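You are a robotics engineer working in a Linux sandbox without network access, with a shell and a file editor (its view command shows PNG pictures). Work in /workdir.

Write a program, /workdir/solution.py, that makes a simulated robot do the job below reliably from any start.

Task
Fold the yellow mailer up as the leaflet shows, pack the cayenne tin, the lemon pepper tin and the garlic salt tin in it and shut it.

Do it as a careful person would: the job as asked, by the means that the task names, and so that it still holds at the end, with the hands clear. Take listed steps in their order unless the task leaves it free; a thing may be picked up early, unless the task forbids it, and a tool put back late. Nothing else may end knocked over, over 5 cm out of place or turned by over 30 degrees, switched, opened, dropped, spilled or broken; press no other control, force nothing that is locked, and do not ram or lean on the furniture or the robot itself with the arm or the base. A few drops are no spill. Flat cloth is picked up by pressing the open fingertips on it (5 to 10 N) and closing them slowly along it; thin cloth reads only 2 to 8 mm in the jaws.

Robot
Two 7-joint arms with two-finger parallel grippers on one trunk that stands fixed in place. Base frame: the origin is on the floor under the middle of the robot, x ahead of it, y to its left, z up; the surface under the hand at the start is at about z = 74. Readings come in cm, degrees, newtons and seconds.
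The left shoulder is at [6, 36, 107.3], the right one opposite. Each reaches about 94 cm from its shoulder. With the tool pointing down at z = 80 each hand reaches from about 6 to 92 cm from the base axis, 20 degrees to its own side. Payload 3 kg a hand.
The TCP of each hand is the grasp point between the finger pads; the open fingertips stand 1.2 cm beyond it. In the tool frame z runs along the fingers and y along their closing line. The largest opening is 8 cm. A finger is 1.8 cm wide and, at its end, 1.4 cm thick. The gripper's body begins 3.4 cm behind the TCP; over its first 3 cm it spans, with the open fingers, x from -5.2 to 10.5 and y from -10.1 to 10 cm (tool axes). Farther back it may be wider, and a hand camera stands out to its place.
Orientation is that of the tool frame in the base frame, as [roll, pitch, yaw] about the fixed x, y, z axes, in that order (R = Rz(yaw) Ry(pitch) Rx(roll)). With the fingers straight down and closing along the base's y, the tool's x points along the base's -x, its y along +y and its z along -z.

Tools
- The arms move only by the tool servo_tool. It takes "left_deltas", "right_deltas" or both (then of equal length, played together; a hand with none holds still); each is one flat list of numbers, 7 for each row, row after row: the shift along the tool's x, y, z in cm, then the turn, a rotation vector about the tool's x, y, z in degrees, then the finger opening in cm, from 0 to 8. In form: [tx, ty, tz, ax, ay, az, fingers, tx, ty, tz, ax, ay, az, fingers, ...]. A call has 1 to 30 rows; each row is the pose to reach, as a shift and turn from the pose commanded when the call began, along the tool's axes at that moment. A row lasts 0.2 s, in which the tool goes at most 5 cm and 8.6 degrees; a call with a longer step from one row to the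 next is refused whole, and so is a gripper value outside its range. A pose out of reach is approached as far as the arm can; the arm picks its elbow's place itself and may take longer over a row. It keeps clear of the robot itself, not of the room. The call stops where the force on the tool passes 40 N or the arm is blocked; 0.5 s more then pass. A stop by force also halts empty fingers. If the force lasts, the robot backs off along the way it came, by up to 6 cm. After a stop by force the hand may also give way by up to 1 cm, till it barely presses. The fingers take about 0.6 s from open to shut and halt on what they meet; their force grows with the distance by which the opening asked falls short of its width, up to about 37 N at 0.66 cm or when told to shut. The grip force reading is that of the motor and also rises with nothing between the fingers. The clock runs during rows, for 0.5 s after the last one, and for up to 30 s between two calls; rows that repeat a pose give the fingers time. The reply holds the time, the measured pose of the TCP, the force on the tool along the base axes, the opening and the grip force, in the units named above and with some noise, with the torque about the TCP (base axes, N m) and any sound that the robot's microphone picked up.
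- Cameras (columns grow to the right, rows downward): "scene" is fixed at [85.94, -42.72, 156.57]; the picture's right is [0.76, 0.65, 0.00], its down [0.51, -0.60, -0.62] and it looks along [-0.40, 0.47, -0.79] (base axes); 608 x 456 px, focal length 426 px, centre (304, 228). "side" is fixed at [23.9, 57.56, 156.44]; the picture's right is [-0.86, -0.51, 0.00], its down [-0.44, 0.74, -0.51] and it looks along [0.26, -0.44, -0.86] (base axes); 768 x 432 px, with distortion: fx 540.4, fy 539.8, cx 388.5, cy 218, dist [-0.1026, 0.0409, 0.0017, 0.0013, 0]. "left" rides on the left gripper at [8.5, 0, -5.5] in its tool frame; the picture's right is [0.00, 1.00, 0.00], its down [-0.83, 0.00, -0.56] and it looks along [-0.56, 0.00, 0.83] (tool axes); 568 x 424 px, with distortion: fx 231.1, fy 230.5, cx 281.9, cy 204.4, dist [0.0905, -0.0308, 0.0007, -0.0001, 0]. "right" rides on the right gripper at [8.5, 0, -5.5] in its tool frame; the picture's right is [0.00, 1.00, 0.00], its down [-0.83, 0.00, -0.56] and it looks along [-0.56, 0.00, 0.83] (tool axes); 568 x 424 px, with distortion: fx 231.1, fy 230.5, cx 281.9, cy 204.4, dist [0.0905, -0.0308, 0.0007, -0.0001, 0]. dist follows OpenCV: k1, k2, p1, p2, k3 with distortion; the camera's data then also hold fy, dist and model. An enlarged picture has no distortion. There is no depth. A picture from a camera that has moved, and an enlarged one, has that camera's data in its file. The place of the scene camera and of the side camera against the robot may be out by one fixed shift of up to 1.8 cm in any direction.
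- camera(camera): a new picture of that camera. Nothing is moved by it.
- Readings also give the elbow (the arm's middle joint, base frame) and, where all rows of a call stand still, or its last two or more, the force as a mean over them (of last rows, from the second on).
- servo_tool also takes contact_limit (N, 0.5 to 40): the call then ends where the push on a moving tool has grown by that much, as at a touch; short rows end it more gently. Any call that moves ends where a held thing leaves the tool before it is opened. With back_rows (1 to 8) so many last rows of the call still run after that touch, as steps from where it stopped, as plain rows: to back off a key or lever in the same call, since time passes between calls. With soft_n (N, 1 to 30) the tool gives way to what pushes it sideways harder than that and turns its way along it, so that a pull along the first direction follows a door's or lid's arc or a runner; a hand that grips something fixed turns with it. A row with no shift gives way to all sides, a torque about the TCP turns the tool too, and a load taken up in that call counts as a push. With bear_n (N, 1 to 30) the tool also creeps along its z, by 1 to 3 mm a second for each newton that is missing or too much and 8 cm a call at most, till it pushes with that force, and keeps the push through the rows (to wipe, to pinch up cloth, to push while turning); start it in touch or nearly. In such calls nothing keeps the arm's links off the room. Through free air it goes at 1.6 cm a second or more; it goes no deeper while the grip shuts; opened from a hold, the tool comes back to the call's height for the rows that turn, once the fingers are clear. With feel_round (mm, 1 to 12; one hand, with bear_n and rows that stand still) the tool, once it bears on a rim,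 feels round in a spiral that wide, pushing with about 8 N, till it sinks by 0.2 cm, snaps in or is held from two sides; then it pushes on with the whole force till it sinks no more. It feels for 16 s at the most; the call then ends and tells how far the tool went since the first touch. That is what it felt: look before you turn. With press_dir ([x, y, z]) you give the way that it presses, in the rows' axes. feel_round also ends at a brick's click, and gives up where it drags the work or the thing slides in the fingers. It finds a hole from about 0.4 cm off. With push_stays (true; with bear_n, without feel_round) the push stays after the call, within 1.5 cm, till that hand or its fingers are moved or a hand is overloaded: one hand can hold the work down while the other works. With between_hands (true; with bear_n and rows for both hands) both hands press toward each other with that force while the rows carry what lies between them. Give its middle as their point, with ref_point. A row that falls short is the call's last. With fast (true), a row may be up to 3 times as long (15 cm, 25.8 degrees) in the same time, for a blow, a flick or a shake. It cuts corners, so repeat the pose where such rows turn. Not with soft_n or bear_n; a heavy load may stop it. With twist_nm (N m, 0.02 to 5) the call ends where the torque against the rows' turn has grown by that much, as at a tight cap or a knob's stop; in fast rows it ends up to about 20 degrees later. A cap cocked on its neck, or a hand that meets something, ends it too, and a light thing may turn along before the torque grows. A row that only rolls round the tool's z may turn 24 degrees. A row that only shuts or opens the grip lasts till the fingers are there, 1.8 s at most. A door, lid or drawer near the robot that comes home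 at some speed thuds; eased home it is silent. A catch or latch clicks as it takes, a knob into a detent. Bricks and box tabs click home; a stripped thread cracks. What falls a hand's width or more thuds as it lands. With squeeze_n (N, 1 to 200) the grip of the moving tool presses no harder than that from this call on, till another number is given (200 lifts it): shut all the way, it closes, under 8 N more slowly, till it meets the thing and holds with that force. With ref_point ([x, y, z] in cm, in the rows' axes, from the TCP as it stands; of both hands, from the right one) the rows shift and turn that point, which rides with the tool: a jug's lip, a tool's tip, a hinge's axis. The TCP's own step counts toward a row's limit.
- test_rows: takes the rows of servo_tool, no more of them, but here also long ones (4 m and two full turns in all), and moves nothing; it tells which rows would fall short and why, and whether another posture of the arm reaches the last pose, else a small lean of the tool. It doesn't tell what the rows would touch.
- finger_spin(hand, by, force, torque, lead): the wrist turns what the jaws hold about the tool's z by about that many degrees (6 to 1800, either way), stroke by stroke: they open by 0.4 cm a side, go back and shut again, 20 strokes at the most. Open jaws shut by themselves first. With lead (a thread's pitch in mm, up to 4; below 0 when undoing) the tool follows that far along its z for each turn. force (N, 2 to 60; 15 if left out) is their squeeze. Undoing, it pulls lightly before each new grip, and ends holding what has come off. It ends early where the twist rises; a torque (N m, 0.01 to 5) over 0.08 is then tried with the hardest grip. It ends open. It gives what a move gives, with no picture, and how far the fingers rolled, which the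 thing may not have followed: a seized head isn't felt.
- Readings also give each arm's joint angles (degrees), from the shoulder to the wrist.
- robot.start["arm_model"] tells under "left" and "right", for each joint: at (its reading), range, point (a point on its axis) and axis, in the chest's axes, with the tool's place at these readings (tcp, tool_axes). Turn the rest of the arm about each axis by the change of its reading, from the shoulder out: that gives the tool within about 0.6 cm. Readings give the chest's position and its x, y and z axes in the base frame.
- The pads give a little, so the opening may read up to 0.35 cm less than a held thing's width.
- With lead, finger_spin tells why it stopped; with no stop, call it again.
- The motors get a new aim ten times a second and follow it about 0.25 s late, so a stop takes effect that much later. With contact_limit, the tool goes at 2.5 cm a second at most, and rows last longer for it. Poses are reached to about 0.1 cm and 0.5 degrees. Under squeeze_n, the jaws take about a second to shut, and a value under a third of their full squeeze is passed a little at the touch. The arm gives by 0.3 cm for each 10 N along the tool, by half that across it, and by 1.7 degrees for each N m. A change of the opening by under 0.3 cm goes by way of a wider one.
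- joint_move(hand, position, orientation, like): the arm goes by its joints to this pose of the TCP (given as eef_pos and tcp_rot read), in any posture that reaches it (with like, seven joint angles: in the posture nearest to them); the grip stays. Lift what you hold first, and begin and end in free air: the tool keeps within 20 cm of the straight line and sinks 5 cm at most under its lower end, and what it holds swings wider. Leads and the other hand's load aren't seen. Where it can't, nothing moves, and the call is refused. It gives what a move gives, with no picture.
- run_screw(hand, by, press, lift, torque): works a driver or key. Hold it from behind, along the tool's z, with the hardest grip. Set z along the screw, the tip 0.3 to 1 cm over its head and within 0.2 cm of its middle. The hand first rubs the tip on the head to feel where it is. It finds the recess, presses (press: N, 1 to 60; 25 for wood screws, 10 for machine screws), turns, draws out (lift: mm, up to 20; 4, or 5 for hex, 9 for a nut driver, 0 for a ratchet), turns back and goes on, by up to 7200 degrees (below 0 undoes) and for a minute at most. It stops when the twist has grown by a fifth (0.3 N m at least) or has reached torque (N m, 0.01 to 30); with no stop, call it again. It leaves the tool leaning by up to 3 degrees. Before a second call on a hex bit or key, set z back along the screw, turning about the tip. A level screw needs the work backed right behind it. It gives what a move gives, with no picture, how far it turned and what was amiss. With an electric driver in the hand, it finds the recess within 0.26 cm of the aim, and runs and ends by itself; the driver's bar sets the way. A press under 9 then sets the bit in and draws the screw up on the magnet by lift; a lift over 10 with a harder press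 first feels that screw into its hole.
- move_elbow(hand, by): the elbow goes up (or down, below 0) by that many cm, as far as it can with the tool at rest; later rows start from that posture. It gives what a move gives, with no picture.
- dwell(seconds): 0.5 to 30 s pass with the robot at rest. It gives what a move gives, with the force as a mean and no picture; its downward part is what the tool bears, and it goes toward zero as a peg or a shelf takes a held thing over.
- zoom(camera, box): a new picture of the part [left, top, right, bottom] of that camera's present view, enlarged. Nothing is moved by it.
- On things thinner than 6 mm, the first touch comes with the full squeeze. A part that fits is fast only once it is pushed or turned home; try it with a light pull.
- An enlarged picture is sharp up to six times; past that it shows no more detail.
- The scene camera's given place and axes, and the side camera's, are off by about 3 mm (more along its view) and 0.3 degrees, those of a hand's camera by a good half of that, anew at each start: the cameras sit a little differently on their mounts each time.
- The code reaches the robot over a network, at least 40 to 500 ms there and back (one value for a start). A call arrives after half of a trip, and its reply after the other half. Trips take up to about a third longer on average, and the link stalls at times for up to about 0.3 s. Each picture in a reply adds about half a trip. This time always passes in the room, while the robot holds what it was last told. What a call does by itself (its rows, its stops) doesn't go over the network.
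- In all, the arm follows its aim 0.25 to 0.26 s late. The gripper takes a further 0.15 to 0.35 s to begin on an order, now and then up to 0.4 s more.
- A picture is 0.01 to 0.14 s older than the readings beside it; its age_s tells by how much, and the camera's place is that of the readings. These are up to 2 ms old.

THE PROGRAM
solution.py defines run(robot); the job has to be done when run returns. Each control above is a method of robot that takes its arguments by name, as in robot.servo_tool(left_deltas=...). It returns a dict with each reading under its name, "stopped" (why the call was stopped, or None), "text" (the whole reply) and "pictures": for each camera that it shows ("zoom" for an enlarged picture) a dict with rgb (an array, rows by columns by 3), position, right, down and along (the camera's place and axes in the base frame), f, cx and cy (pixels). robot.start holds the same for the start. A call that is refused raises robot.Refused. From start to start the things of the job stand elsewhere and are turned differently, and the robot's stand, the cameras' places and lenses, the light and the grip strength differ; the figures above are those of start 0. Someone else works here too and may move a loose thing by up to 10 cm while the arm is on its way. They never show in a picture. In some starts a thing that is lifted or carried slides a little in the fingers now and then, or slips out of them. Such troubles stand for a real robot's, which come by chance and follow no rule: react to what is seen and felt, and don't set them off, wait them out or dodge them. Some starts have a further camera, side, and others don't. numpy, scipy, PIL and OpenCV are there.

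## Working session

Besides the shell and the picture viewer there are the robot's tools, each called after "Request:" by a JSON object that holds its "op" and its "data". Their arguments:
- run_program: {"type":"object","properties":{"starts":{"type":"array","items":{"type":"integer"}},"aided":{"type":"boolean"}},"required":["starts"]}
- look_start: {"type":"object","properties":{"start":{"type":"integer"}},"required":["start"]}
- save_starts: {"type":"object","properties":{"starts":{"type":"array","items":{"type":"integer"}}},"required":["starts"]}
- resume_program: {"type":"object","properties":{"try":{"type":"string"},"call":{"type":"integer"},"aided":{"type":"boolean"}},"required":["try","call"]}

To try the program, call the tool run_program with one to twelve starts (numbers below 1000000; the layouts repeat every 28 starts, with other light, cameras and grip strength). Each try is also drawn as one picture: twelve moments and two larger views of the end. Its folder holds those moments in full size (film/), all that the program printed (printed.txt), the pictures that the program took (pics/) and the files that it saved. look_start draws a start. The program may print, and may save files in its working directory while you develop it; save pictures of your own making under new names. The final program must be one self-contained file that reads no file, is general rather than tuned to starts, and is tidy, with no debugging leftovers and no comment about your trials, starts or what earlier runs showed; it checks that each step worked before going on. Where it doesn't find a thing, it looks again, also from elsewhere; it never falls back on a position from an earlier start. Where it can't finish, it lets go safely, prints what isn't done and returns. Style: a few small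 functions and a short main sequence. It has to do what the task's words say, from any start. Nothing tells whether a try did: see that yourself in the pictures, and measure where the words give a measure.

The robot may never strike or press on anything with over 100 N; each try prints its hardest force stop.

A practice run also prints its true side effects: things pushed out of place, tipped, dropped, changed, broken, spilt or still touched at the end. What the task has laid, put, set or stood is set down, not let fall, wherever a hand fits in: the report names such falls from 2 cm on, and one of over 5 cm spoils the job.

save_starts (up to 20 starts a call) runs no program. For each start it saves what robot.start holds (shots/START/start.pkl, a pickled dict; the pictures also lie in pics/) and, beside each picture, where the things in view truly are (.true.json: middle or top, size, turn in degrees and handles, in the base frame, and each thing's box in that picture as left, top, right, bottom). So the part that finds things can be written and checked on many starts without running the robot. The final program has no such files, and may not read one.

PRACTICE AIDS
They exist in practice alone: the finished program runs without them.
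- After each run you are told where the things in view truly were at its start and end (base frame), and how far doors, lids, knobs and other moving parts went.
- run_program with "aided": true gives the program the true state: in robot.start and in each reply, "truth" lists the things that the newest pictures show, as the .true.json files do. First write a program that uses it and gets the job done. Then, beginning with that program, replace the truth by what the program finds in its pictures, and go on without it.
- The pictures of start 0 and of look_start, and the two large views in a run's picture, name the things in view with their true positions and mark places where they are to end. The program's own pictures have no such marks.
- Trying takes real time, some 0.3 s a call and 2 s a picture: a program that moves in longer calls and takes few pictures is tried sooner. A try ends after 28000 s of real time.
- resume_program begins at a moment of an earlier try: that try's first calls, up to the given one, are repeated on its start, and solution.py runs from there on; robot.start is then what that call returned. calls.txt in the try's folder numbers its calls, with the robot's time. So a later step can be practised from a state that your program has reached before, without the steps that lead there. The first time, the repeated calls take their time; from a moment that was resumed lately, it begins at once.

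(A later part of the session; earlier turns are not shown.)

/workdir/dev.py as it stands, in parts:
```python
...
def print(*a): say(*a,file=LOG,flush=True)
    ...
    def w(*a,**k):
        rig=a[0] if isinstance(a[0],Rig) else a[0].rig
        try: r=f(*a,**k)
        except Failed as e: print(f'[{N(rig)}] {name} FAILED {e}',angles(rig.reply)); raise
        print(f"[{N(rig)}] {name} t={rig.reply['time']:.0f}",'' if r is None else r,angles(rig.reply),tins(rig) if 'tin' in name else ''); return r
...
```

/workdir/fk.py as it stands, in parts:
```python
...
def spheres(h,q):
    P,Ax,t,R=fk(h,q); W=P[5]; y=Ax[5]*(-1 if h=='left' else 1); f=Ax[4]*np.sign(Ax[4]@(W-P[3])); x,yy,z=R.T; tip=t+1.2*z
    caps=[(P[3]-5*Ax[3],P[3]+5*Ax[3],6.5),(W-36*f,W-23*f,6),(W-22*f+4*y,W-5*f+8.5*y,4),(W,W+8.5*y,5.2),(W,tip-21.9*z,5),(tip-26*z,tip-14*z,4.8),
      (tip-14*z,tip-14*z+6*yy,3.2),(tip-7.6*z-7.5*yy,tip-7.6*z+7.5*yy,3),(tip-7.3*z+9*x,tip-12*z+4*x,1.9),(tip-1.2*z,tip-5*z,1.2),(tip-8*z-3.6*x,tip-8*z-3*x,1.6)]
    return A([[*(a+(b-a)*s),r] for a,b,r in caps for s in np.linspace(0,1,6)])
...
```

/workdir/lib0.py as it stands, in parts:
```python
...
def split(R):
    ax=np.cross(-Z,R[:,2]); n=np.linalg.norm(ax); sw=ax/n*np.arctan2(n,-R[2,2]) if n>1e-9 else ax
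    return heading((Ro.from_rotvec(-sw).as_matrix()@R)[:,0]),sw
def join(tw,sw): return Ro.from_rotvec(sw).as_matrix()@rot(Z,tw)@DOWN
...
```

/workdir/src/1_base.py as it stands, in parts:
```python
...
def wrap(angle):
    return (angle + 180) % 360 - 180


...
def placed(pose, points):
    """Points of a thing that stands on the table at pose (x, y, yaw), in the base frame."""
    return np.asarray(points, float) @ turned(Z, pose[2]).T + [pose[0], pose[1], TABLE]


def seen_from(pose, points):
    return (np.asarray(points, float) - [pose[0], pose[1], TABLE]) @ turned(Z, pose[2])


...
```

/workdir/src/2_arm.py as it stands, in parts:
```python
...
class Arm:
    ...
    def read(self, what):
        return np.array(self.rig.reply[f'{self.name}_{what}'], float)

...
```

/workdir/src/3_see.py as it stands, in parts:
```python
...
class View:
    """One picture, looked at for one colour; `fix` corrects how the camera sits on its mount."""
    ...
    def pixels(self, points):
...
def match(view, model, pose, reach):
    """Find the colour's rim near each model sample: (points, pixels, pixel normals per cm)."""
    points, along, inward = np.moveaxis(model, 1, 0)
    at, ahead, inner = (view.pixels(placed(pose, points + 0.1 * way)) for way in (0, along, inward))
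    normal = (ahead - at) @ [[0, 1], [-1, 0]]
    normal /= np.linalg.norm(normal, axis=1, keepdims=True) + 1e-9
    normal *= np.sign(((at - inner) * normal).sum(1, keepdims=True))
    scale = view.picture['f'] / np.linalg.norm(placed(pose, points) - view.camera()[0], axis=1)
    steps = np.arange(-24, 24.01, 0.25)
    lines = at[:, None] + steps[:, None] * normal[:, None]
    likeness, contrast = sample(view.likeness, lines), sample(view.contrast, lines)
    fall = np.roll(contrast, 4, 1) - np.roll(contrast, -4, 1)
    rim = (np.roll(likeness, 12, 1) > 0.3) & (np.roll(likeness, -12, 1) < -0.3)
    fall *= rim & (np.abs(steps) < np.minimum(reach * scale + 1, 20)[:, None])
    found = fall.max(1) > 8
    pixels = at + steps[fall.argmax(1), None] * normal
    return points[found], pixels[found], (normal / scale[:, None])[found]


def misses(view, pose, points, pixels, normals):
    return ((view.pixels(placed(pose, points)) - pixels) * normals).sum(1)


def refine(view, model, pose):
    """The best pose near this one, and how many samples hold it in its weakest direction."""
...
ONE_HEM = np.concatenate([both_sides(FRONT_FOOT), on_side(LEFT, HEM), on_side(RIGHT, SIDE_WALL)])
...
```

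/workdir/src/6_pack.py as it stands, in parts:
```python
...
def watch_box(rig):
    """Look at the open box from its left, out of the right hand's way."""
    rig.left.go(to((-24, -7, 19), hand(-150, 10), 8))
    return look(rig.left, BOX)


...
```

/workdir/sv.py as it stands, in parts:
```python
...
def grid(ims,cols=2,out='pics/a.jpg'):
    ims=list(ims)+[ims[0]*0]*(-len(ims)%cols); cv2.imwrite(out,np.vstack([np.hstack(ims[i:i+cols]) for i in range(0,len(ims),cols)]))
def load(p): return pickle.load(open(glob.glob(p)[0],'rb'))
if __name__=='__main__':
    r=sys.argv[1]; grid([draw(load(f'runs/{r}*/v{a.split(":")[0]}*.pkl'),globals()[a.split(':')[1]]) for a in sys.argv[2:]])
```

```bash
cd /workdir; for s in 36 41 50; do echo "=== $s"; cat runs/093_start$s/log.txt | grep -v -E "look|t=[0-9]+ *$" | cut -c1-220; done
```

```text
=== 36
site edge 34.0 far 78.3 side 22.0 A [ 50.  22. -18.] B [ 50.  22. -90.] err [-0.05  0.13 -0.1 ]
[29] calibrate t=54 True  
[47] curl_lid t=82  l=8 
[56] crease_back t=112 True bw=81 l=-29 lbe=-10 rbe=-10 
[72] fold_front_wall t=150  bw=70 fw=88 rbe=-7 
[82] fold_ears t=179  lbe=75 lfe=82 
[108] latch_hem:892 L[-9.47 -1.19  1.59] d[-0.04 -0.06  0.81] F[-2.6 -3.7 27.1] g0.96 M[ 50.2  24.  -89.8] bw=83 lwt=89 heard: click
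[131] fold_ears t=334  rbe=76 rfe=79 
[149] latch_hem:889 R[ 8.67 -1.12  1.59] M[ 50.3  29.2 -90. ] riw=65 stopped in row 1 (right hand): the held thing left the tool; the commanded pose is now the measured one
[153] latch_hem:892 R[ 9.45 -0.86  1.56] d[ 0.12 -0.08  0.81] F[ 7.8 -4.9 27. ] g0.96 riw=90 heard: click
[156] latch_hem t=389  rlwg=69 
[166] fold_wing t=409  rlwg=98 
[176] take_hold t=429  l=-34 
[188] fold_wing t=451  llwg=99 
[196] fold_tuck t=467  tf=48 
FIX [0.07767087344838866, -0.1891388446771211, 0.290181871545469, 0.20210154563578692, -0.16516067044387753, 0.05057822882658609] [0.05015548225810221, 0.031914778524746966, 0.03227678298879541, 0.16010374719662757, 0.26
[201] spot_tin t=475 [ 47.5 -27.5  12. ] rwt=88 c[49.8 -2.7  1.6]/100/0 l[41.4 -3.8  1.6]/95/0 g[33.  -5.1  1.6]/101/0
[209] pick_tin t=487 True  c[49.9 -2.9  4.8]/100/0
[219] stow_tin t=502 True  c[5.1 0.3 1.1]/89/0
[221] in_box t=503 True  
[224] spot_tin t=508 [ 46.5 -19.    4. ]  
[232] pick_tin t=518 True  l[41.  -4.1  4.8]/95/0
[241] stow_tin t=534 True liw=92 l[-5.2  0.1  1.1]/90/0
[243] in_box t=535 True  
[246] spot_tin t=539 [ 45. -11.  12.]  
[254] pick_tin t=550 True  g[32.9 -5.2  4.7]/101/0
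[263] stow_tin t=563 True  g[0.  0.3 1.1]/90/0
[265] in_box t=564 True  
[282] swing_lid t=596  bw=91 l=46 
[284] tuck_in:1117 L[ 1.44 -2.59 11.82] F[-1.   0.6  2.1] M[ 50.   22.4 -89.1]  the left forearm leant on something, up to 21 N stopped in row 7 (right hand): the force on the tool passed its limit at 40 N (the readings 
[286] tuck_in:1117 L[ 1.47 -2.69 11.78] F[-1.3  0.3  2.7]  the left forearm leant on something, up to 12 N stopped in row 2 (right hand): the force on the tool passed its limit at 40 N (the readings are from after the st
[288] tuck_in:1117 L[ 1.44 -2.75 11.64]  the left forearm leant on something, up to 5 N
[289] tuck_in:1117 L[ 1.46 -2.69 11.5 ] tf=52 the left forearm leant on something, up to 13 N stopped in row 2 (right hand): the force on the tool passed its limit at 40 N (the readings are from after the stop); the comm
[304] tuck_in t=633  l=90 lwt=86 tf=89 
[313] is_shut t=648 True  
=== 41
site edge 34.0 far 77.0 side 22.0 A [ 50.  22. -18.] B [ 50.  22. -90.] err [-0.04  0.05  0.04]
[30] calibrate t=56 True  
[48] curl_lid t=82  l=8 
[56] crease_back t=110 True bw=80 l=-28 lbe=-8 rbe=-8 
[72] fold_front_wall t=146  bw=69 fw=89 
[82] fold_ears t=175  lbe=78 lfe=81 
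[96] roll_hem:873 L[-8.53 -1.02  2.83] M[ 50.   23.8 -90.4] bw=75 lbe=89 liw=88 low=88 lwt=58 stopped in row 10 (left hand): the held thing left the tool; the commanded pose is now the measured one
[105] latch_hem:889 L[-8.87 -1.24  1.95] F[-5.2  1.2 -1. ] g2.23 bw=82 lfe=90 lwt=77 stopped in row 1 (left hand): the held thing left the tool; the commanded pose is now the measured one
[109] latch_hem:892 L[-9.44 -0.88  1.58] d[-0.09 -0.08  0.74] F[-6.2 -4.9 24.8] g0.95 liw=93 lwt=87 heard: click
[132] fold_ears t=315  rbe=76 rfe=78 
[150] latch_hem:889 R[ 8.72 -1.28  1.6 ] M[ 50.1  29.2 -89.7] riw=66 stopped in row 1 (right hand): the held thing left the tool; the commanded pose is now the measured one
[154] latch_hem:892 R[ 9.43 -0.8   1.56] d[ 0.07 -0.02  0.75] F[ 4.8 -1.4 24.9] g0.93 riw=90 heard: click
[157] latch_hem t=367  rlwg=69 
[167] fold_wing t=386  rlwg=98 
[177] take_hold t=404  l=-33 riw=93 
[189] fold_wing t=425  llwg=100 
[197] fold_tuck t=441  tf=47 
FIX [0.04102812856392116, -0.009107152332992396, 0.3771796387326625, 0.047632708171461056, -0.1359355450762501, 0.1802229052678371] [-0.016354501218248607, -0.32883411030802506, -0.14133559751213856, 0.2268724396959684, 
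[202] spot_tin t=449 [ 48.5 -12.   14. ] rwt=87 c[33.9 -1.6  1.6]/-78/0 l[42.3 -0.3  1.6]/-83/0 g[50.7  0.9  1.6]/-77/0
[210] pick_tin t=460 True  c[33.9 -1.7  4.7]/-79/0
[211] stow_tin:1029 R[18.98  0.1   4.74] M[ 50.   22.  -89.9]  stopped in row 4 (right hand): the held thing left the tool; the commanded pose is now the measured one
[211] stow_tin t=462 False  c[24.1 -0.7  0.8]/-85/0
[216] spot_tin t=469 [49.  -2.5  6. ]  
[225] pick_tin t=482 True  c[24.  -0.6  4.5]/-85/0
[234] stow_tin t=495 True  c[5.2 0.5 1.1]/-91/0
[236] in_box t=496 True  
[239] spot_tin t=500 [ 49.5 -20.5   8. ]  
[247] pick_tin t=510 True  l[42.3 -0.1  4.6]/-83/0
[256] stow_tin t=524 True  l[-5.   0.5  1.1]/-89/0
[258] in_box t=526 True  
[261] spot_tin t=530 [ 51.  -28.5  12. ]  
[269] pick_tin t=540 True  g[51.1  0.8  4.6]/-77/0
[279] stow_tin t=554 True  g[0.2 0.2 1.1]/-90/0
[281] in_box t=555 True  
[298] swing_lid t=586  bw=91 fw=83 l=45 
[300] tuck_in:1117 L[ 1.51 -2.66 11.66] M[ 50.   22.3 -89.5] tf=51 the left forearm leant on something, up to 5 N
[301] tuck_in:1117 L[ 1.49 -2.62 11.15] g7.89 tf=61 the left forearm leant on something, up to 6 N stopped in row 2 (right hand): the force on the tool passed its limit at 40 N (the readings are from after the stop); the
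[316] tuck_in t=615  l=91 lwt=84 tf=88 
[324] is_shut t=627 True  
=== 50
site edge 25.0 far 73.2 side 22.0 A [ 47.2  22.  -18. ] B [ 50.  22. -90.] err [-0.18 -0.44 -0.1 ]
[40] calibrate t=91 True  
[58] curl_lid t=124  l=8 
[66] crease_back t=155 True bw=80 l=-28 lbe=-6 rbe=-6 
[82] fold_front_wall t=196  bw=71 fw=90 
[92] fold_ears t=227  lbe=77 lfe=79 
[109] latch_hem:888 L[-8.49 -0.9   1.93] F[-0.3 -1.5  3.7] g4.48 M[ 50.3  24.2 -90.3] lbe=92 liw=92 lwt=56 stopped in row 12 (left hand): the held thing left the tool; the commanded pose is now the measured one
[111] latch_hem:888 L[-8.51 -0.82  1.86] F[ 2.5 -2.7  5.7] bw=78 lbe=89 lwt=64 stopped in row 24 (left hand): the held thing left the tool; the commanded pose is now the measured one
[113] latch_hem:888 L[-8.72 -0.74  1.76] F[ 1.2 -0.5  5. ] bw=80 liw=84 lwt=74 stopped in row 24 (left hand): the held thing left the tool; the commanded pose is now the measured one
[118] latch_hem:892 L[-9.52 -0.92  1.58] d[-0.03 -0.04  0.71] F[-2.3 -2.7 23.5] g0.96 bw=83 liw=92 lwt=89 heard: click
[141] fold_ears t=388  rbe=76 rfe=80 
[159] latch_hem:889 R[ 8.65 -1.12  1.67] M[ 50.   29.2 -89.5] riw=67 stopped in row 1 (right hand): the held thing left the tool; the commanded pose is now the measured one
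[163] latch_hem:892 R[ 9.46 -0.97  1.58] d[ 0.08 -0.07  0.74] F[ 5.5 -4.4 24.6] g0.94 rfe=90 riw=91 heard: click
[166] latch_hem t=447  rlwg=71 
[185] take_hold t=489  l=-34 
[197] fold_wing t=514  llwg=101 
[205] fold_tuck t=532  fw=87 tf=48 
FIX [-0.060027193417869724, 0.15053340961732867, 0.23921586892041424, 0.035577559264920504, -0.3581727028822045, 0.003701943854490935] [-0.039929028792668804, 0.08492859533108957, -0.04316127867167659, 0.3216570463035134
[210] spot_tin t=541 [ 54.  -16.5 -90. ]  c[38.6  3.7  1.6]/0/0 l[39.1 12.2  1.6]/-4/0 g[39.5 20.7  1.6]/1/0
[220] pick_tin t=559 True  c[38.5  3.8  4.7]/0/0
[230] stow_tin t=579 True  c[5.1 0.6 1.1]/-89/0
[232] in_box t=581 True  
[235] spot_tin t=586 [ 62.5 -16.5  84. ]  
[245] pick_tin t=602 True  l[38.8 12.3  4.7]/-4/0
[255] stow_tin t=621 True  c[5.2 0.5 1.1]/-88/0 l[-5.3  0.3  1.1]/-88/0
[257] in_box t=623 True  
[260] spot_tin t=628 [ 71.  -17.5 -90. ]  
[270] pick_tin t=646 True  g[39.5 20.7  4.7]/1/0
[280] stow_tin t=664 True  g[-0.2  0.5  1.1]/-89/0
[282] in_box t=666 True  
[298] swing_lid t=702  bw=91 fw=83 l=46 
[301] tuck_in:1117 L[ 1.48 -2.64 10.94] M[ 50.1  22.6 -89.7] tf=61 the right forearm leant on something, up to 4 N
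[302] tuck_in:1117 L[ 1.5  -2.29 10.48] F[-0.4 -1.1  2.1] tf=77 the left forearm leant on something, up to 8 N
[314] tuck_in t=732  l=80 tf=96 
[322] is_shut t=746 False  
[352] tuck_in t=810  l=91 tf=88 
[360] is_shut t=825 True  
```

```bash
cd /workdir; ls runs/093_start28/film runs/093_start28/pics | tail -30; cat fk.py; cat mont.py
```

```text
290_right.json
290_right.png
298_left.json
298_left.png
299_right.json
299_right.png
307_right.json
307_right.png
310_right.json
310_right.png
312_left.json
312_left.png
315_right.json
315_right.png
323_left.json
323_left.png
324_right.json
324_right.png
332_right.json
332_right.png
334_left.json
334_left.png
342_left.json
342_left.png
346_left.json
346_left.png
354_scene.json
354_scene.png
355_zoom.json
355_zoom.png
import numpy as np, pickle
from scipy.spatial.transform import Rotation as Ro
AM=pickle.load(open('/workdir/shots/25/start.pkl','rb'))['arm_model']
def fk(h,q,am=AM):
    m=am[h]; R=np.eye(3); t=np.array([0,0,107.3]); P=[];Ax=[]
    for p,a,q0,qq in zip(m['point'],m['axis'],m['at'],q):
        p=np.array(p);a=np.array(a)/np.linalg.norm(a); P.append(R@p+t); Ax.append(R@a)
        r=Ro.from_rotvec(a*np.radians(qq-q0)).as_matrix(); t=t+R@(p-r@p); R=R@r
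    return np.array(P),np.array(Ax),R@m['tcp']+t,R@np.array(m['tool_axes']).T
A=np.array
Q0={'left':A([5.,10,2,115,0,52,6]),'right':A([15.,5,5,120,0,53,17])}
def ik(h,tip,R,q=None,n=60):
    q=(Q0[h] if q is None else q).astype(float).copy(); rg=A(AM[h]['range'])
    tgt=A(tip)-1.2*R[:,2]
    for i in range(n):
        P,Ax,t,Rc=fk(h,q); e=np.r_[tgt-t,20*Ro.from_matrix(R@Rc.T).as_rotvec()]
        if np.abs(e).max()<0.01: break
        J=np.vstack([np.cross(Ax,t-P).T,20*Ax.T]); d=J.T@np.linalg.solve(J@J.T+4*np.eye(6),e)
        d*=min(1,0.25/np.abs(d).max()); q+=np.degrees(d); q[:6]=np.clip(q[:6],rg[:6,0],rg[:6,1])
    q[6]=(q[6]+225)%360-225
    return q,np.abs(e).max()
def spheres(h,q):
    P,Ax,t,R=fk(h,q); W=P[5]; y=Ax[5]*(-1 if h=='left' else 1); f=Ax[4]*np.sign(Ax[4]@(W-P[3])); x,yy,z=R.T; tip=t+1.2*z
    caps=[(P[3]-5*Ax[3],P[3]+5*Ax[3],6.5),(W-36*f,W-23*f,6),(W-22*f+4*y,W-5*f+8.5*y,4),(W,W+8.5*y,5.2),(W,tip-21.9*z,5),(tip-26*z,tip-14*z,4.8),
      (tip-14*z,tip-14*z+6*yy,3.2),(tip-7.6*z-7.5*yy,tip-7.6*z+7.5*yy,3),(tip-7.3*z+9*x,tip-12*z+4*x,1.9),(tip-1.2*z,tip-5*z,1.2),(tip-8*z-3.6*x,tip-8*z-3*x,1.6)]
    return A([[*(a+(b-a)*s),r] for a,b,r in caps for s in np.linspace(0,1,6)])
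def gap(ql,qr):
    a,b=spheres('left',ql)[:42],spheres('right',qr)[:42]
    d=np.linalg.norm(a[:,None,:3]-b[None,:,:3],axis=2)-a[:,None,3]-b[None,:,3]; i=np.unravel_index(d.argmin(),d.shape); return float(round(d.min(),1)),int(i[0]//6),int(i[1]//6)
def check(frame,L,Rr):
    from lib0 import rot,Z
    M=rot(Z,frame[2]); o=A([frame[0],frame[1],74.])
    (ql,el),(qr,er)=ik('left',o+M@A(L[0],float),M@L[1]),ik('right',o+M@A(Rr[0],float),M@Rr[1])
    return gap(ql,qr),float(round(el,1)),float(round(er,1)),ql.round().astype(int),qr.round().astype(int)
import sys
from PIL import Image, ImageDraw
out=sys.argv[1]; cols=int(sys.argv[2]); sc=float(sys.argv[3]); fs=sys.argv[4:]
ims=[Image.open(f).convert('RGB') for f in fs]
w=int(max(i.size[0] for i in ims)*sc); h=int(max(i.size[1] for i in ims)*sc)
rows=(len(ims)+cols-1)//cols
im=Image.new('RGB',(w*cols,h*rows))
for j,i in enumerate(ims):
    i=i.resize((int(i.size[0]*sc),int(i.size[1]*sc)),Image.LANCZOS)
    ImageDraw.Draw(i).text((3,3),fs[j].split('/')[-1],fill=(255,0,255))
    im.paste(i,((j%cols)*w,(j//cols)*h))
im.save(out,quality=90)
```

View /workdir/runs/093_start28/film.png

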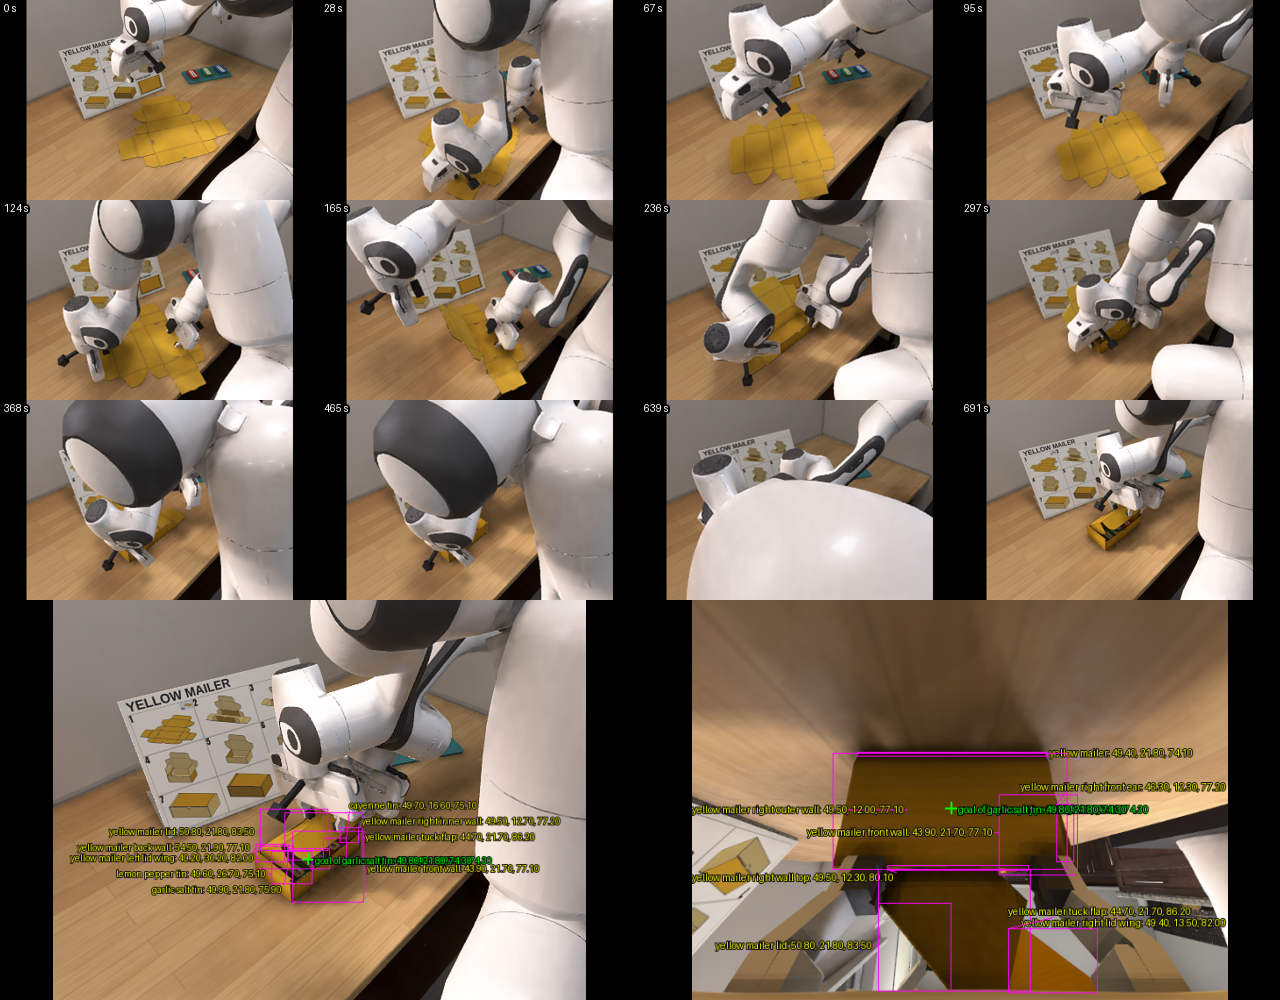

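```bash
cd /workdir; cat > gp.py <<'E'
import sys,re,numpy as np
from fk import *
def gap2(ql,qr):
    a,b=spheres('left',ql),spheres('right',qr)
    d=np.linalg.norm(a[:,None,:3]-b[None,:,:3],axis=2)-a[:,None,3]-b[None,:,3]; i=np.unravel_index(d.argmin(),d.shape); return float(round(d.min(),1)),int(i[0]//6),int(i[1]//6),a[i[0],:3].round(),b[i[1],:3].round()
def rows(run):
    for l in open(f'runs/{run}/joints.txt'):
        p=l.split(); i=p.index('L'); yield int(p[0]),p[1],np.array(p[i+1:i+8],float),np.array(p[i+9:i+16],float)
if __name__=='__main__':
    thr=float(sys.argv[1])
    for run in sys.argv[2:]:
        print(run); best={}
        for n,f,ql,qr in rows(run):
            g=gap2(ql,qr)
            if g[0]<thr and g[0]<best.get(f,(99,))[0]: best[f]=(*g,n,ql.astype(int),qr.astype(int))
        for f,g in best.items(): print(' ',f,*g)
E
python3 gp.py 3 093_start28 093_start36 093_start41 093_start50 093_start53; grep -l "leant" runs/08*/log.txt runs/09*/log.txt; grep -h "leant" runs/093*/log.txt | grep -v tuck_in
```

```text
093_start28
  crease_back 2.9 10 10 [43. 25. 85.] [41. 20. 83.] 69 [  -5   20   13  146   54   38 -154] [ 50  45   6 115 -10  -4  -2]
  latch_hem 0.6 3 5 [46. 20. 98.] [44. 10. 95.] 122 [ 53  28 -38 145  53  21 -34] [ 54  40   2 111  46  15 -78]
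  pinch 0.8 3 6 [ 41.  33. 103.] [39. 26. 97.] 186 [ 121  -22 -130  155   18   14 -118] [107  52 -52 107  32  29  44]
  swing_lid -0.1 3 3 [ 47.  16. 110.] [ 42.   8. 104.] 302 [ 77  21 -63 136  29  52  -7] [  22   38   28  116   56   11 -104]
  tuck_in -0.9 3 3 [ 41.  15. 109.] [ 43.   8. 104.] 306 [-10  10  29 140   0  43 -70] [  21   38   28  116   56   11 -104]
093_start36
  crease_back 2.9 10 10 [51. 26. 86.] [49. 21. 83.] 50 [   1   26    5  133   50   43 -148] [ 43  50  10 104   0   3 -19]
  swing_lid -0.8 3 3 [ 48.  15. 109.] [ 44.   8. 104.] 281 [ 79  25 -65 135  32  54 -11] [  24   39   25  114   58   12 -105]
  tuck_in -1.7 3 3 [ 44.  15. 110.] [ 44.   8. 104.] 286 [  2  12  16 135   4  52 -74] [  23   39   26  113   59   13 -107]
093_start41
  crease_back 2.9 10 10 [50. 26. 86.] [48. 21. 83.] 52 [  -4   25   10  136   53   39 -147] [ 42  50  12 104   6   4 -30]
  latch_hem -0.3 3 5 [48. 19. 98.] [45. 10. 95.] 104 [ 58  32 -42 142  60  23 -38] [ 48  40   7 111  36  14 -71]
  pinch 0.5 3 6 [ 40.  33. 102.] [39. 26. 97.] 171 [ 118  -25 -129  155    9   14 -112] [109  55 -54 106  37  30  42]
  perch 0.3 0 1 [  5.  11. 129.] [  9.   2. 122.] 180 [ 114   42 -108  158   53   52  -94] [100  54 -45 114  41  17  33]
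  fold_tuck 2.8 3 4 [ 49.  18. 103.] [39. 12. 98.] 194 [  48   27  -27  126  100   -2 -164] [ 99  54 -45 114  41  17  33]
  swing_lid -1.0 3 3 [ 47.  16. 109.] [ 44.   8. 104.] 297 [ 73  20 -59 136  26  51  -6] [  25   38   24  114   61   12 -107]
  tuck_in -1.3 3 3 [ 44.  16. 110.] [ 44.   8. 104.] 300 [-10  13  28 136   0  50 -71] [  25   38   24  114   61   12 -106]
093_start50
  crease_back 1.7 10 10 [49. 25. 86.] [47. 21. 84.] 61 [ -11   25   17  137   45   39 -147] [ 47  48   8 106   5   1 -20]
  latch_hem 0.3 3 5 [46. 20. 97.] [45. 11. 93.] 113 [ 47  28 -33 144  48  17 -30] [ 54  40   1 110  46  16 -78]
  swing_lid -0.5 3 3 [ 47.  17. 109.] [ 43.   9. 104.] 297 [ 58  15 -45 136  18  49  -2] [  30   38   20  113   64   14 -107]
  tuck_in -1.1 3 3 [ 44.  17. 110.] [ 43.   9. 104.] 300 [-20  14  37 136  -4  51 -70] [  30   38   20  113   64   14 -107]
093_start53
  crease_back 2.2 10 10 [43. 25. 86.] [40. 21. 84.] 48 [  20   18  -10  148   71   41 -158] [ 42  46  14 114 -14  -2 -12]
  swing_lid -0.1 3 3 [ 47.  15. 109.] [ 43.   7. 103.] 279 [ 79  22 -64 136  30  52  -9] [  18   40   31  116   52    9 -100]
  tuck_in -1.2 3 3 [ 40.  15. 109.] [ 42.   8. 104.] 286 [ -3   9  22 142   0  40 -70] [  17   40   33  116   52    9 -102]
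runs/086_start8/log.txt
runs/093_start28/log.txt
runs/093_start36/log.txt
runs/093_start41/log.txt
runs/093_start50/log.txt
runs/093_start53/log.txt
```

View /workdir/runs/093_start53/film.png

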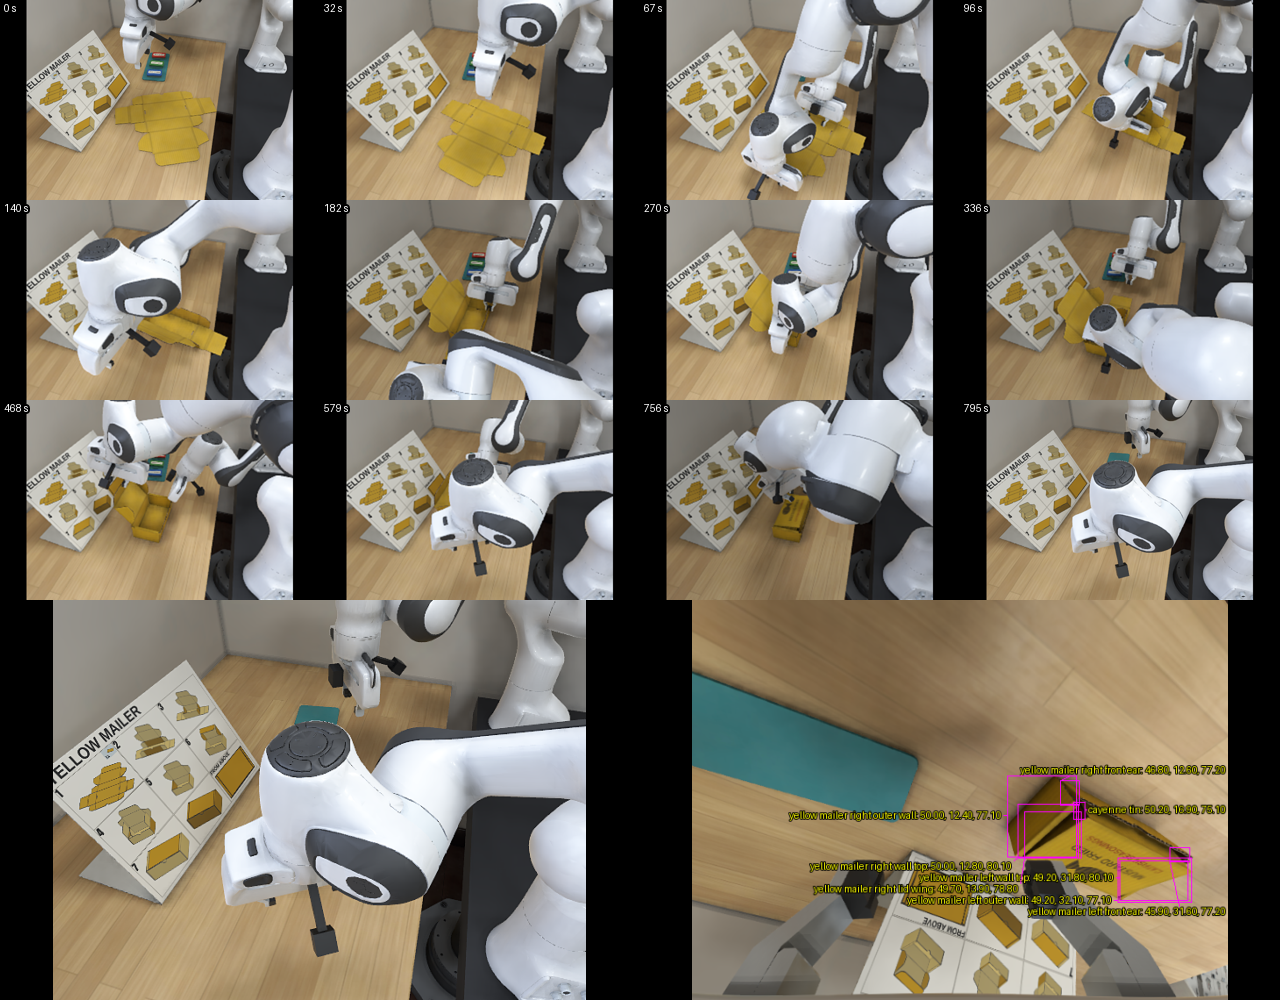

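```bash
cd /workdir; ls runs/093_start53/pics | tail -14; python3 - <<'E'
import pickle,glob
for f in sorted(glob.glob('runs/093_start53/v*watch_box.pkl'))[-9:]+sorted(glob.glob('runs/093_start50/v*watch_box.pkl'))[-6:]:
    d=pickle.load(open(f,'rb'))
    print(f,' '.join('%s=%d'%(''.join(w[0] for w in t['name'].split()[2:])+('g' if 'wing' in t['name'] else ''),t['now']) for t in d['truth'] if 'now' in t))
E
```

```text
401_left.json
401_left.png
406_left.json
406_left.png
410_left.json
410_left.png
437_left.json
437_left.png
438_left.json
438_left.png
439_scene.json
439_scene.png
440_zoom.json
440_zoom.png
runs/093_start53/v312_watch_box.pkl rwt=85 lwt=82 lfe=89 rlwg=99 rfe=89 llwg=97 row=89 low=89 riw=93 liw=96 rbe=89
runs/093_start53/v315_watch_box.pkl rwt=85 lwt=82 rlwg=99 rfe=89 lfe=89 row=89 llwg=97 riw=93 low=89 liw=96 rbe=89
runs/093_start53/v320_watch_box.pkl rwt=85 rlwg=99 row=89 riw=93 rfe=89 rbe=89 l=78 tf=96 fw=83 bw=91 llwg=97
runs/093_start53/v324_watch_box.pkl rwt=85 rlwg=99 row=90 riw=93 rfe=91 rbe=90 l=78 tf=96 fw=83 bw=91 llwg=97
runs/093_start53/v350_watch_box.pkl rwt=85 lwt=82 lfe=89 llwg=97 rlwg=99 rfe=89 low=89 row=89 liw=96 riw=93 rbe=89
runs/093_start53/v353_watch_box.pkl rwt=85 lwt=82 lfe=89 rlwg=99 rfe=89 llwg=97 row=89 low=89 riw=93 liw=96 rbe=89
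runs/093_start53/v358_watch_box.pkl rwt=85 rlwg=99 row=89 riw=93 rfe=89 rbe=89 l=78 tf=96 fw=82 bw=91 llwg=97
runs/093_start53/v362_watch_box.pkl rwt=85 rlwg=99 row=90 riw=93 rfe=90 rbe=89 l=78 tf=96 fw=82 bw=91 llwg=97
runs/093_start53/v388_watch_box.pkl rwt=85 lwt=82 lfe=89 llwg=97 rlwg=99 rfe=89 low=89 row=89 liw=96 riw=93 rbe=89
runs/093_start50/v295_watch_box.pkl rwt=87 row=90 riw=92 rfe=89 rbe=90 rlwg=100 fw=86 bw=83 l=-34 tf=47 liw=92
runs/093_start50/v321_watch_box.pkl rwt=86 lwt=85 lfe=89 rlwg=99 rfe=89 llwg=100 row=89 low=89 riw=92 liw=94 rbe=89
runs/093_start50/v324_watch_box.pkl rwt=86 lwt=85 lfe=89 rlwg=99 rfe=89 llwg=100 row=89 low=89 riw=92 liw=94 rbe=89
runs/093_start50/v329_watch_box.pkl rwt=86 rlwg=99 row=89 riw=92 rfe=89 rbe=89 l=79 tf=96 fw=83 bw=91 llwg=100
runs/093_start50/v333_watch_box.pkl rwt=86 rlwg=99 row=90 riw=92 rfe=90 rbe=89 l=79 tf=96 fw=83 bw=91 llwg=100
runs/093_start50/v359_watch_box.pkl rwt=86 lwt=85 lfe=89 rfe=89 row=89 low=89 riw=92 liw=94 rlwg=99 llwg=100 rbe=89
```

```bash
cd /workdir; cat sv.py; cat tt.py | head -40; python3 sv.py 093_start47 124:ONE_HEM; cp pics/a.jpg pics/a1.jpg; python3 sv.py 093_start55 133:ONE_HEM; cp pics/a.jpg pics/a2.jpg;  python3 mont.py pics/b.jpg 2 1 pics/a1.jpg pics/a2.jpg
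```

```text
import glob,sys,pickle
for f in sorted(glob.glob('src/[0-9]*.py')): exec(open(f).read())
np.set_printoptions(precision=2,suppress=True,linewidth=170)
def draw(d,model,pose=None,sc=1.4,colour='yellow'):
    V=View(d['picture'],d['fix'],colour); im=cv2.resize(d['picture']['rgb'][:,:,::-1],None,fx=sc,fy=sc,interpolation=cv2.INTER_CUBIC); pose=d['tp'] if pose is None else pose
    for p in V.pixels(placed(pose,model[:,0])): cv2.circle(im,tuple(((p+0.5)*sc).astype(int).tolist()),1,(0,0,255),-1)
    for p in match(V,model,pose,0.4)[1]: cv2.circle(im,tuple(((p+0.5)*sc).astype(int).tolist()),1,(255,0,0),-1)
    return im
def grid(ims,cols=2,out='pics/a.jpg'):
    ims=list(ims)+[ims[0]*0]*(-len(ims)%cols); cv2.imwrite(out,np.vstack([np.hstack(ims[i:i+cols]) for i in range(0,len(ims),cols)]))
def load(p): return pickle.load(open(glob.glob(p)[0],'rb'))
if __name__=='__main__':
    r=sys.argv[1]; grid([draw(load(f'runs/{r}*/v{a.split(":")[0]}*.pkl'),globals()[a.split(':')[1]]) for a in sys.argv[2:]])
exec(open('sv.py').read().split("if __name__")[0])
for s in (30,33,35,48):
  for f in (sorted(glob.glob(f'runs/089_start{s}/v*pick*'))[0],):
    d=load(f)
    for nm,c in (('cayenne','red'),('lemon pepper','green'),('garlic salt','blue')):
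        t=[x for x in d['truth'] if x['name']==nm+' tin']
        if not t: continue
        t=t[0]; tp=vec(*t['centre'][:2],t['yaw']); V=View(d['picture'],d['fix'],c,d['hidden']); p,f_=refine(V,tin_edges(2.4),tp); print(s,c,p-tp,round(f_,1))
  d=load(sorted(glob.glob(f'runs/089_start{s}/v*spot*'))[0])
  for nm,c in (('cayenne','red'),('lemon pepper','green'),('garlic salt','blue')):
        t=[x for x in d['truth'] if x['name']==nm+' tin'][0]; tp=vec(*t['centre'][:2],t['yaw']); V=View(d['picture'],d['fix'],c,d['hidden'])
        x,y=np.meshgrid(np.arange(30,88,.5),np.arange(-50,42,.5)); P=np.stack([x,y,0*x+2],-1); sh=cv2.blur(np.maximum(V.at(placed(ROOM,P)),0),(13,13)); q=P.reshape(-1,3)[sh.argmax()]; far=np.hypot(x-tp[0],y-tp[1])>9
        print('   spot',c,round(float(sh.max()),2),round(float(sh[far].max()),2),search(V,tin_edges(2),vec(*q[:2],0),2.5,90,.5)-tp)
```

View /workdir/pics/b.jpg

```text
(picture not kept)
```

```bash
cd /workdir; cat > tv3.py <<'E'
exec(open('sv.py').read().split("if __name__")[0])
def err(p,t): return np.r_[seen_from(t,placed(p,(0,0,0)))[:2],wrap(p[2]-t[2])]
for s in (28,36,41,47,50,53,55):
    f=sorted(glob.glob(f'runs/093_start{s}/v*bring*'))[1]; d=load(f); V=View(d['picture'],d['fix'],'yellow',d['hidden']); t=d['tp']
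    P,px,n=match(V,ONE_HEM,t,0.8); m=misses(V,t,P,px,n)
    g={'end':P[:,0]>22.1,'sideF':(P[:,0]>14)&(P[:,0]<22.1)&(P[:,1]<0),'sideB':(P[:,0]>14)&(P[:,0]<22.1)&(P[:,1]>0),'foot':(np.abs(P[:,0])<9.6),'hemtop':(P[:,0]<-9.9)&(P[:,2]>6.1),'hemF':(P[:,0]<-9.9)&(P[:,2]<6.1)&(P[:,1]<-5.2),'hemB':(P[:,0]<-9.9)&(P[:,2]<6.1)&(P[:,1]>5.2)}
    p,fm=refine(V,ONE_HEM,d['guess'])
    print(s,err(p,t),round(fm),'guess',err(d['guess'],t),' '.join('%s %d:%.2f'%(k,v.sum(),np.median(m[v])) for k,v in g.items() if v.any()),[(x['centre'][2],x['tilt']) for x in d['truth'] if x['name']=='yellow mailer'])
E
python3 tv3.py; python3 - <<'E'
exec(open('/workdir/sv.py').read().split("if __name__")[0])
ims=[]
for s,c in ((47,124),(55,133),(36,124)):
    d=load(f'runs/093_start{s}/v{c}*'); im=cv2.resize(d['picture']['rgb'][90:200,120:260,::-1],None,fx=4,fy=4,interpolation=cv2.INTER_CUBIC)
    V=View(d['picture'],d['fix'],'yellow')
    for p in V.pixels(placed(d['tp'],ONE_HEM[:,0])): cv2.circle(im,tuple(((p+0.5-[120,90])*4).astype(int).tolist()),1,(0,0,255),-1)
    for p in match(V,ONE_HEM,d['tp'],0.8)[1]: cv2.circle(im,tuple(((p+0.5-[120,90])*4).astype(int).tolist()),2,(255,0,0),-1)
    ims.append(im)
grid(ims,3)
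E
```

```text
28 [ 0.11 -0.04  0.15] 24 guess [ 0.27 -0.18 -0.46] end 12:-0.14 sideF 13:-0.11 sideB 13:-0.16 foot 38:-0.04 hemtop 17:0.34 hemF 7:0.04 [(74.1, 0)]
36 [-0.03 -0.01  0.1 ] 22 guess [ 0.09 -0.13 -0.11] end 12:0.04 sideF 13:-0.05 sideB 13:-0.16 foot 38:-0.03 hemtop 16:0.29 hemF 3:0.22 hemB 1:-0.09 [(74.1, 0)]
41 [-0.    0.09 -0.35] 22 guess [ 0.12 -0.03 -0.11] end 12:0.01 sideF 13:-0.11 sideB 13:-0.10 foot 38:0.07 hemtop 16:0.30 hemF 2:0.19 hemB 1:-0.31 [(74.2, 0)]
47 [ 0.3   0.03 -0.  ] 8 guess [ 0.02 -0.03 -0.22] end 3:0.24 sideF 10:-0.13 sideB 12:-0.13 foot 38:0.03 hemtop 16:0.23 hemF 3:-0.04 [(74.2, 0)]
50 [-0.01  0.04  0.05] 23 guess [ 0.15 -0.02  0.12] end 11:0.03 sideF 13:-0.08 sideB 13:-0.19 foot 38:0.04 hemtop 17:0.26 hemF 6:-0.02 hemB 1:-0.13 [(74.2, 0)]
53 [0.1  0.07 0.2 ] 19 guess [ 0.09 -0.09 -0.22] end 10:-0.11 sideF 13:0.00 sideB 13:-0.28 foot 38:0.08 hemtop 16:0.33 hemF 4:0.51 [(74.2, 0)]
55 [0.48 0.08 0.36] 8 guess [0.09 0.07 0.11] end 5:0.03 sideF 7:0.00 sideB 13:-0.22 foot 38:0.10 hemtop 15:0.35 hemF 5:0.04 hemB 1:-0.18 [(74.1, 0)]
```

View /workdir/pics/a.jpg

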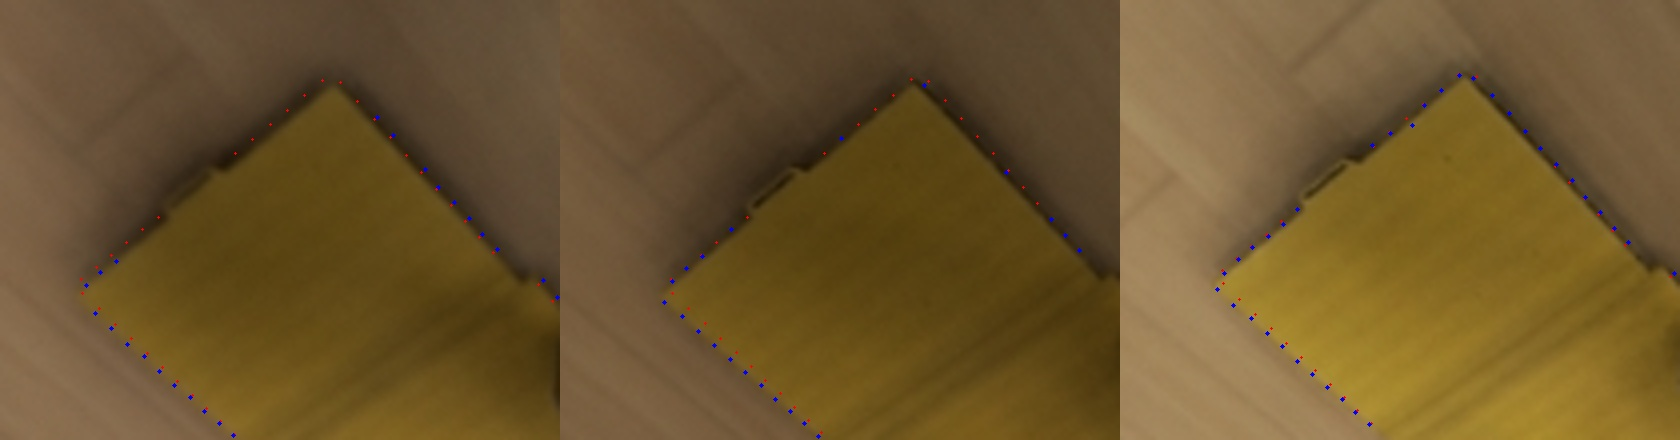

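```bash
cd /workdir; cat > tv3.py <<'E'
exec(open('sv.py').read().split("if __name__")[0])
import collections
def err(p,t): return np.r_[seen_from(t,placed(p,(0,0,0)))[:2],wrap(p[2]-t[2])]
def cases(pat=('089','093')):
    for r in sorted(sum([glob.glob(f'runs/{p}_*') for p in pat],[])):
        k=0
        for f in sorted(glob.glob(r+'/v*.pkl')):
            w=f.split('/')[-1][5:-4]
            if w=='bring': m=('BOTH_UP','ONE_HEM','BOX')[min(k,2)]; k+=1
            else: m={'watch_box':'BOX','fold_front_wall':'BACK_UP','pin_blank':'BLANK'}.get(w)
            if m:
                d=load(f)
                if d['tp'] is not None and 'hidden' in d: yield f,w,m,d
if __name__=='__main__':
    R=collections.defaultdict(list); H=collections.defaultdict(list)
    for f,w,m,d in cases():
        V=View(d['picture'],d['fix'],'yellow',d['hidden']); t=d['tp']; M=globals()[m]
        p,fm=refine(V,M,d['guess']); R[w,m].append([*err(p,t),fm])
        if m in('BOX','ONE_HEM'):
            P,px,n=match(V,M,t,0.8); ms=misses(V,t,P,px,n)
            for sg in (-1,1):
                o=P[:,0]*sg>9.9
                for k,v in {'top':o&(P[:,2]>6.1),'bot':o&(P[:,2]<0.1)&(np.abs(P[:,0])<10),'F':o&(P[:,2]<6.1)&(P[:,2]>0.25)&(P[:,1]<-5.2),'B':o&(P[:,2]<6.1)&(P[:,2]>0.25)&(P[:,1]>5.2)}.items():
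                    if v.sum()>2: H[w,m,sg,k].append((v.sum(),np.median(ms[v])))
            v=np.abs(P[:,0])<9.6
            if v.any(): H[w,m,0,'foot'].append((v.sum(),np.median(ms[v])))
    for k,v in R.items(): v=np.array(v); print(k,len(v),'mean',v.mean(0),'sd',v.std(0),'max',np.abs(v[:,:3]).max(0),'minfirm',v[:,3].min().round())
    for k,v in sorted(H.items()): v=np.array(v); print(k,len(v),v.mean(0),v.std(0)[1].round(2))
E
python3 tv3.py; sed -i 's/found = fall.max(1) > 8/found = fall.max(1) > 4/' src/3_see.py; python3 tv3.py | head -6
```

```text
('pin_blank', 'BLANK') 28 mean [-0.04  0.06 -0.08 12.03] sd [0.05 0.07 0.12 1.07] max [0.12 0.22 0.31] minfirm 11.0
('fold_front_wall', 'BACK_UP') 26 mean [-0.03 -0.07  0.02 23.9 ] sd [0.05 0.06 0.24 3.31] max [0.14 0.23 0.5 ] minfirm 20.0
('bring', 'BOTH_UP') 13 mean [ 0.1   0.02  0.02 24.43] sd [0.05 0.06 0.18 0.98] max [0.18 0.12 0.39] minfirm 23.0
('bring', 'ONE_HEM') 11 mean [ 0.1   0.04  0.06 19.08] sd [0.15 0.05 0.17 5.6 ] max [0.48 0.12 0.36] minfirm 8.0
('bring', 'BOX') 9 mean [ 0.08  0.04 -0.13 19.58] sd [0.07 0.05 0.25 1.38] max [0.19 0.08 0.39] minfirm 16.0
('watch_box', 'BOX') 94 mean [ 0.05  0.03 -0.15 14.33] sd [0.08 0.05 0.18 1.36] max [0.2  0.12 0.5 ] minfirm 13.0
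('bring', 'BOX', -1, 'B') 9 [11.    0.05] 0.06
('bring', 'BOX', -1, 'F') 9 [ 5.   -0.64] 0.12
('bring', 'BOX', -1, 'bot') 9 [20.    0.08] 0.06
('bring', 'BOX', -1, 'top') 2 [ 3.   -0.61] 0.03
('bring', 'BOX', 0, 'foot') 9 [34.67  0.04] 0.05
('bring', 'BOX', 1, 'F') 9 [ 8.22 -0.04] 0.03
('bring', 'BOX', 1, 'top') 9 [8.67 0.2 ] 0.07
('bring', 'ONE_HEM', -1, 'F') 10 [4.9  0.11] 0.16
('bring', 'ONE_HEM', -1, 'top') 11 [15.91  0.3 ] 0.05
('bring', 'ONE_HEM', 0, 'foot') 11 [38.    0.05] 0.05
('watch_box', 'BOX', -1, 'B') 94 [11.   -0.01] 0.06
('watch_box', 'BOX', -1, 'F') 94 [ 7.79 -0.6 ] 0.07
('watch_box', 'BOX', -1, 'bot') 94 [20.    0.05] 0.05
('watch_box', 'BOX', -1, 'top') 23 [ 8.74 -0.7 ] 0.17
('watch_box', 'BOX', 0, 'foot') 94 [38.    0.04] 0.05
('watch_box', 'BOX', 1, 'B') 16 [ 5.88 -0.28] 0.15
('watch_box', 'BOX', 1, 'F') 94 [ 7.44 -0.07] 0.07
('watch_box', 'BOX', 1, 'bot') 35 [14.46 -0.16] 0.14
('watch_box', 'BOX', 1, 'top') 94 [18.55  0.17] 0.29
('pin_blank', 'BLANK') 28 mean [-0.04  0.06 -0.09 12.33] sd [0.06 0.07 0.12 1.18] max [0.13 0.22 0.29] minfirm 11.0
('fold_front_wall', 'BACK_UP') 26 mean [-0.03 -0.07  0.03 24.94] sd [0.04 0.06 0.24 2.97] max [0.12 0.23 0.52] minfirm 20.0
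('bring', 'BOTH_UP') 13 mean [ 0.1   0.02  0.02 24.39] sd [0.05 0.06 0.17 0.96] max [0.18 0.12 0.35] minfirm 23.0
('bring', 'ONE_HEM') 11 mean [ 0.03  0.05  0.02 21.94] sd [0.06 0.05 0.15 1.13] max [0.11 0.13 0.37] minfirm 19.0
('bring', 'BOX') 9 mean [ 0.08  0.03 -0.14 19.9 ] sd [0.07 0.05 0.27 0.77] max [0.18 0.08 0.49] minfirm 18.0
('watch_box', 'BOX') 94 mean [ 0.05  0.03 -0.15 14.41] sd [0.08 0.05 0.19 1.36] max [0.19 0.12 0.51] minfirm 13.0
```

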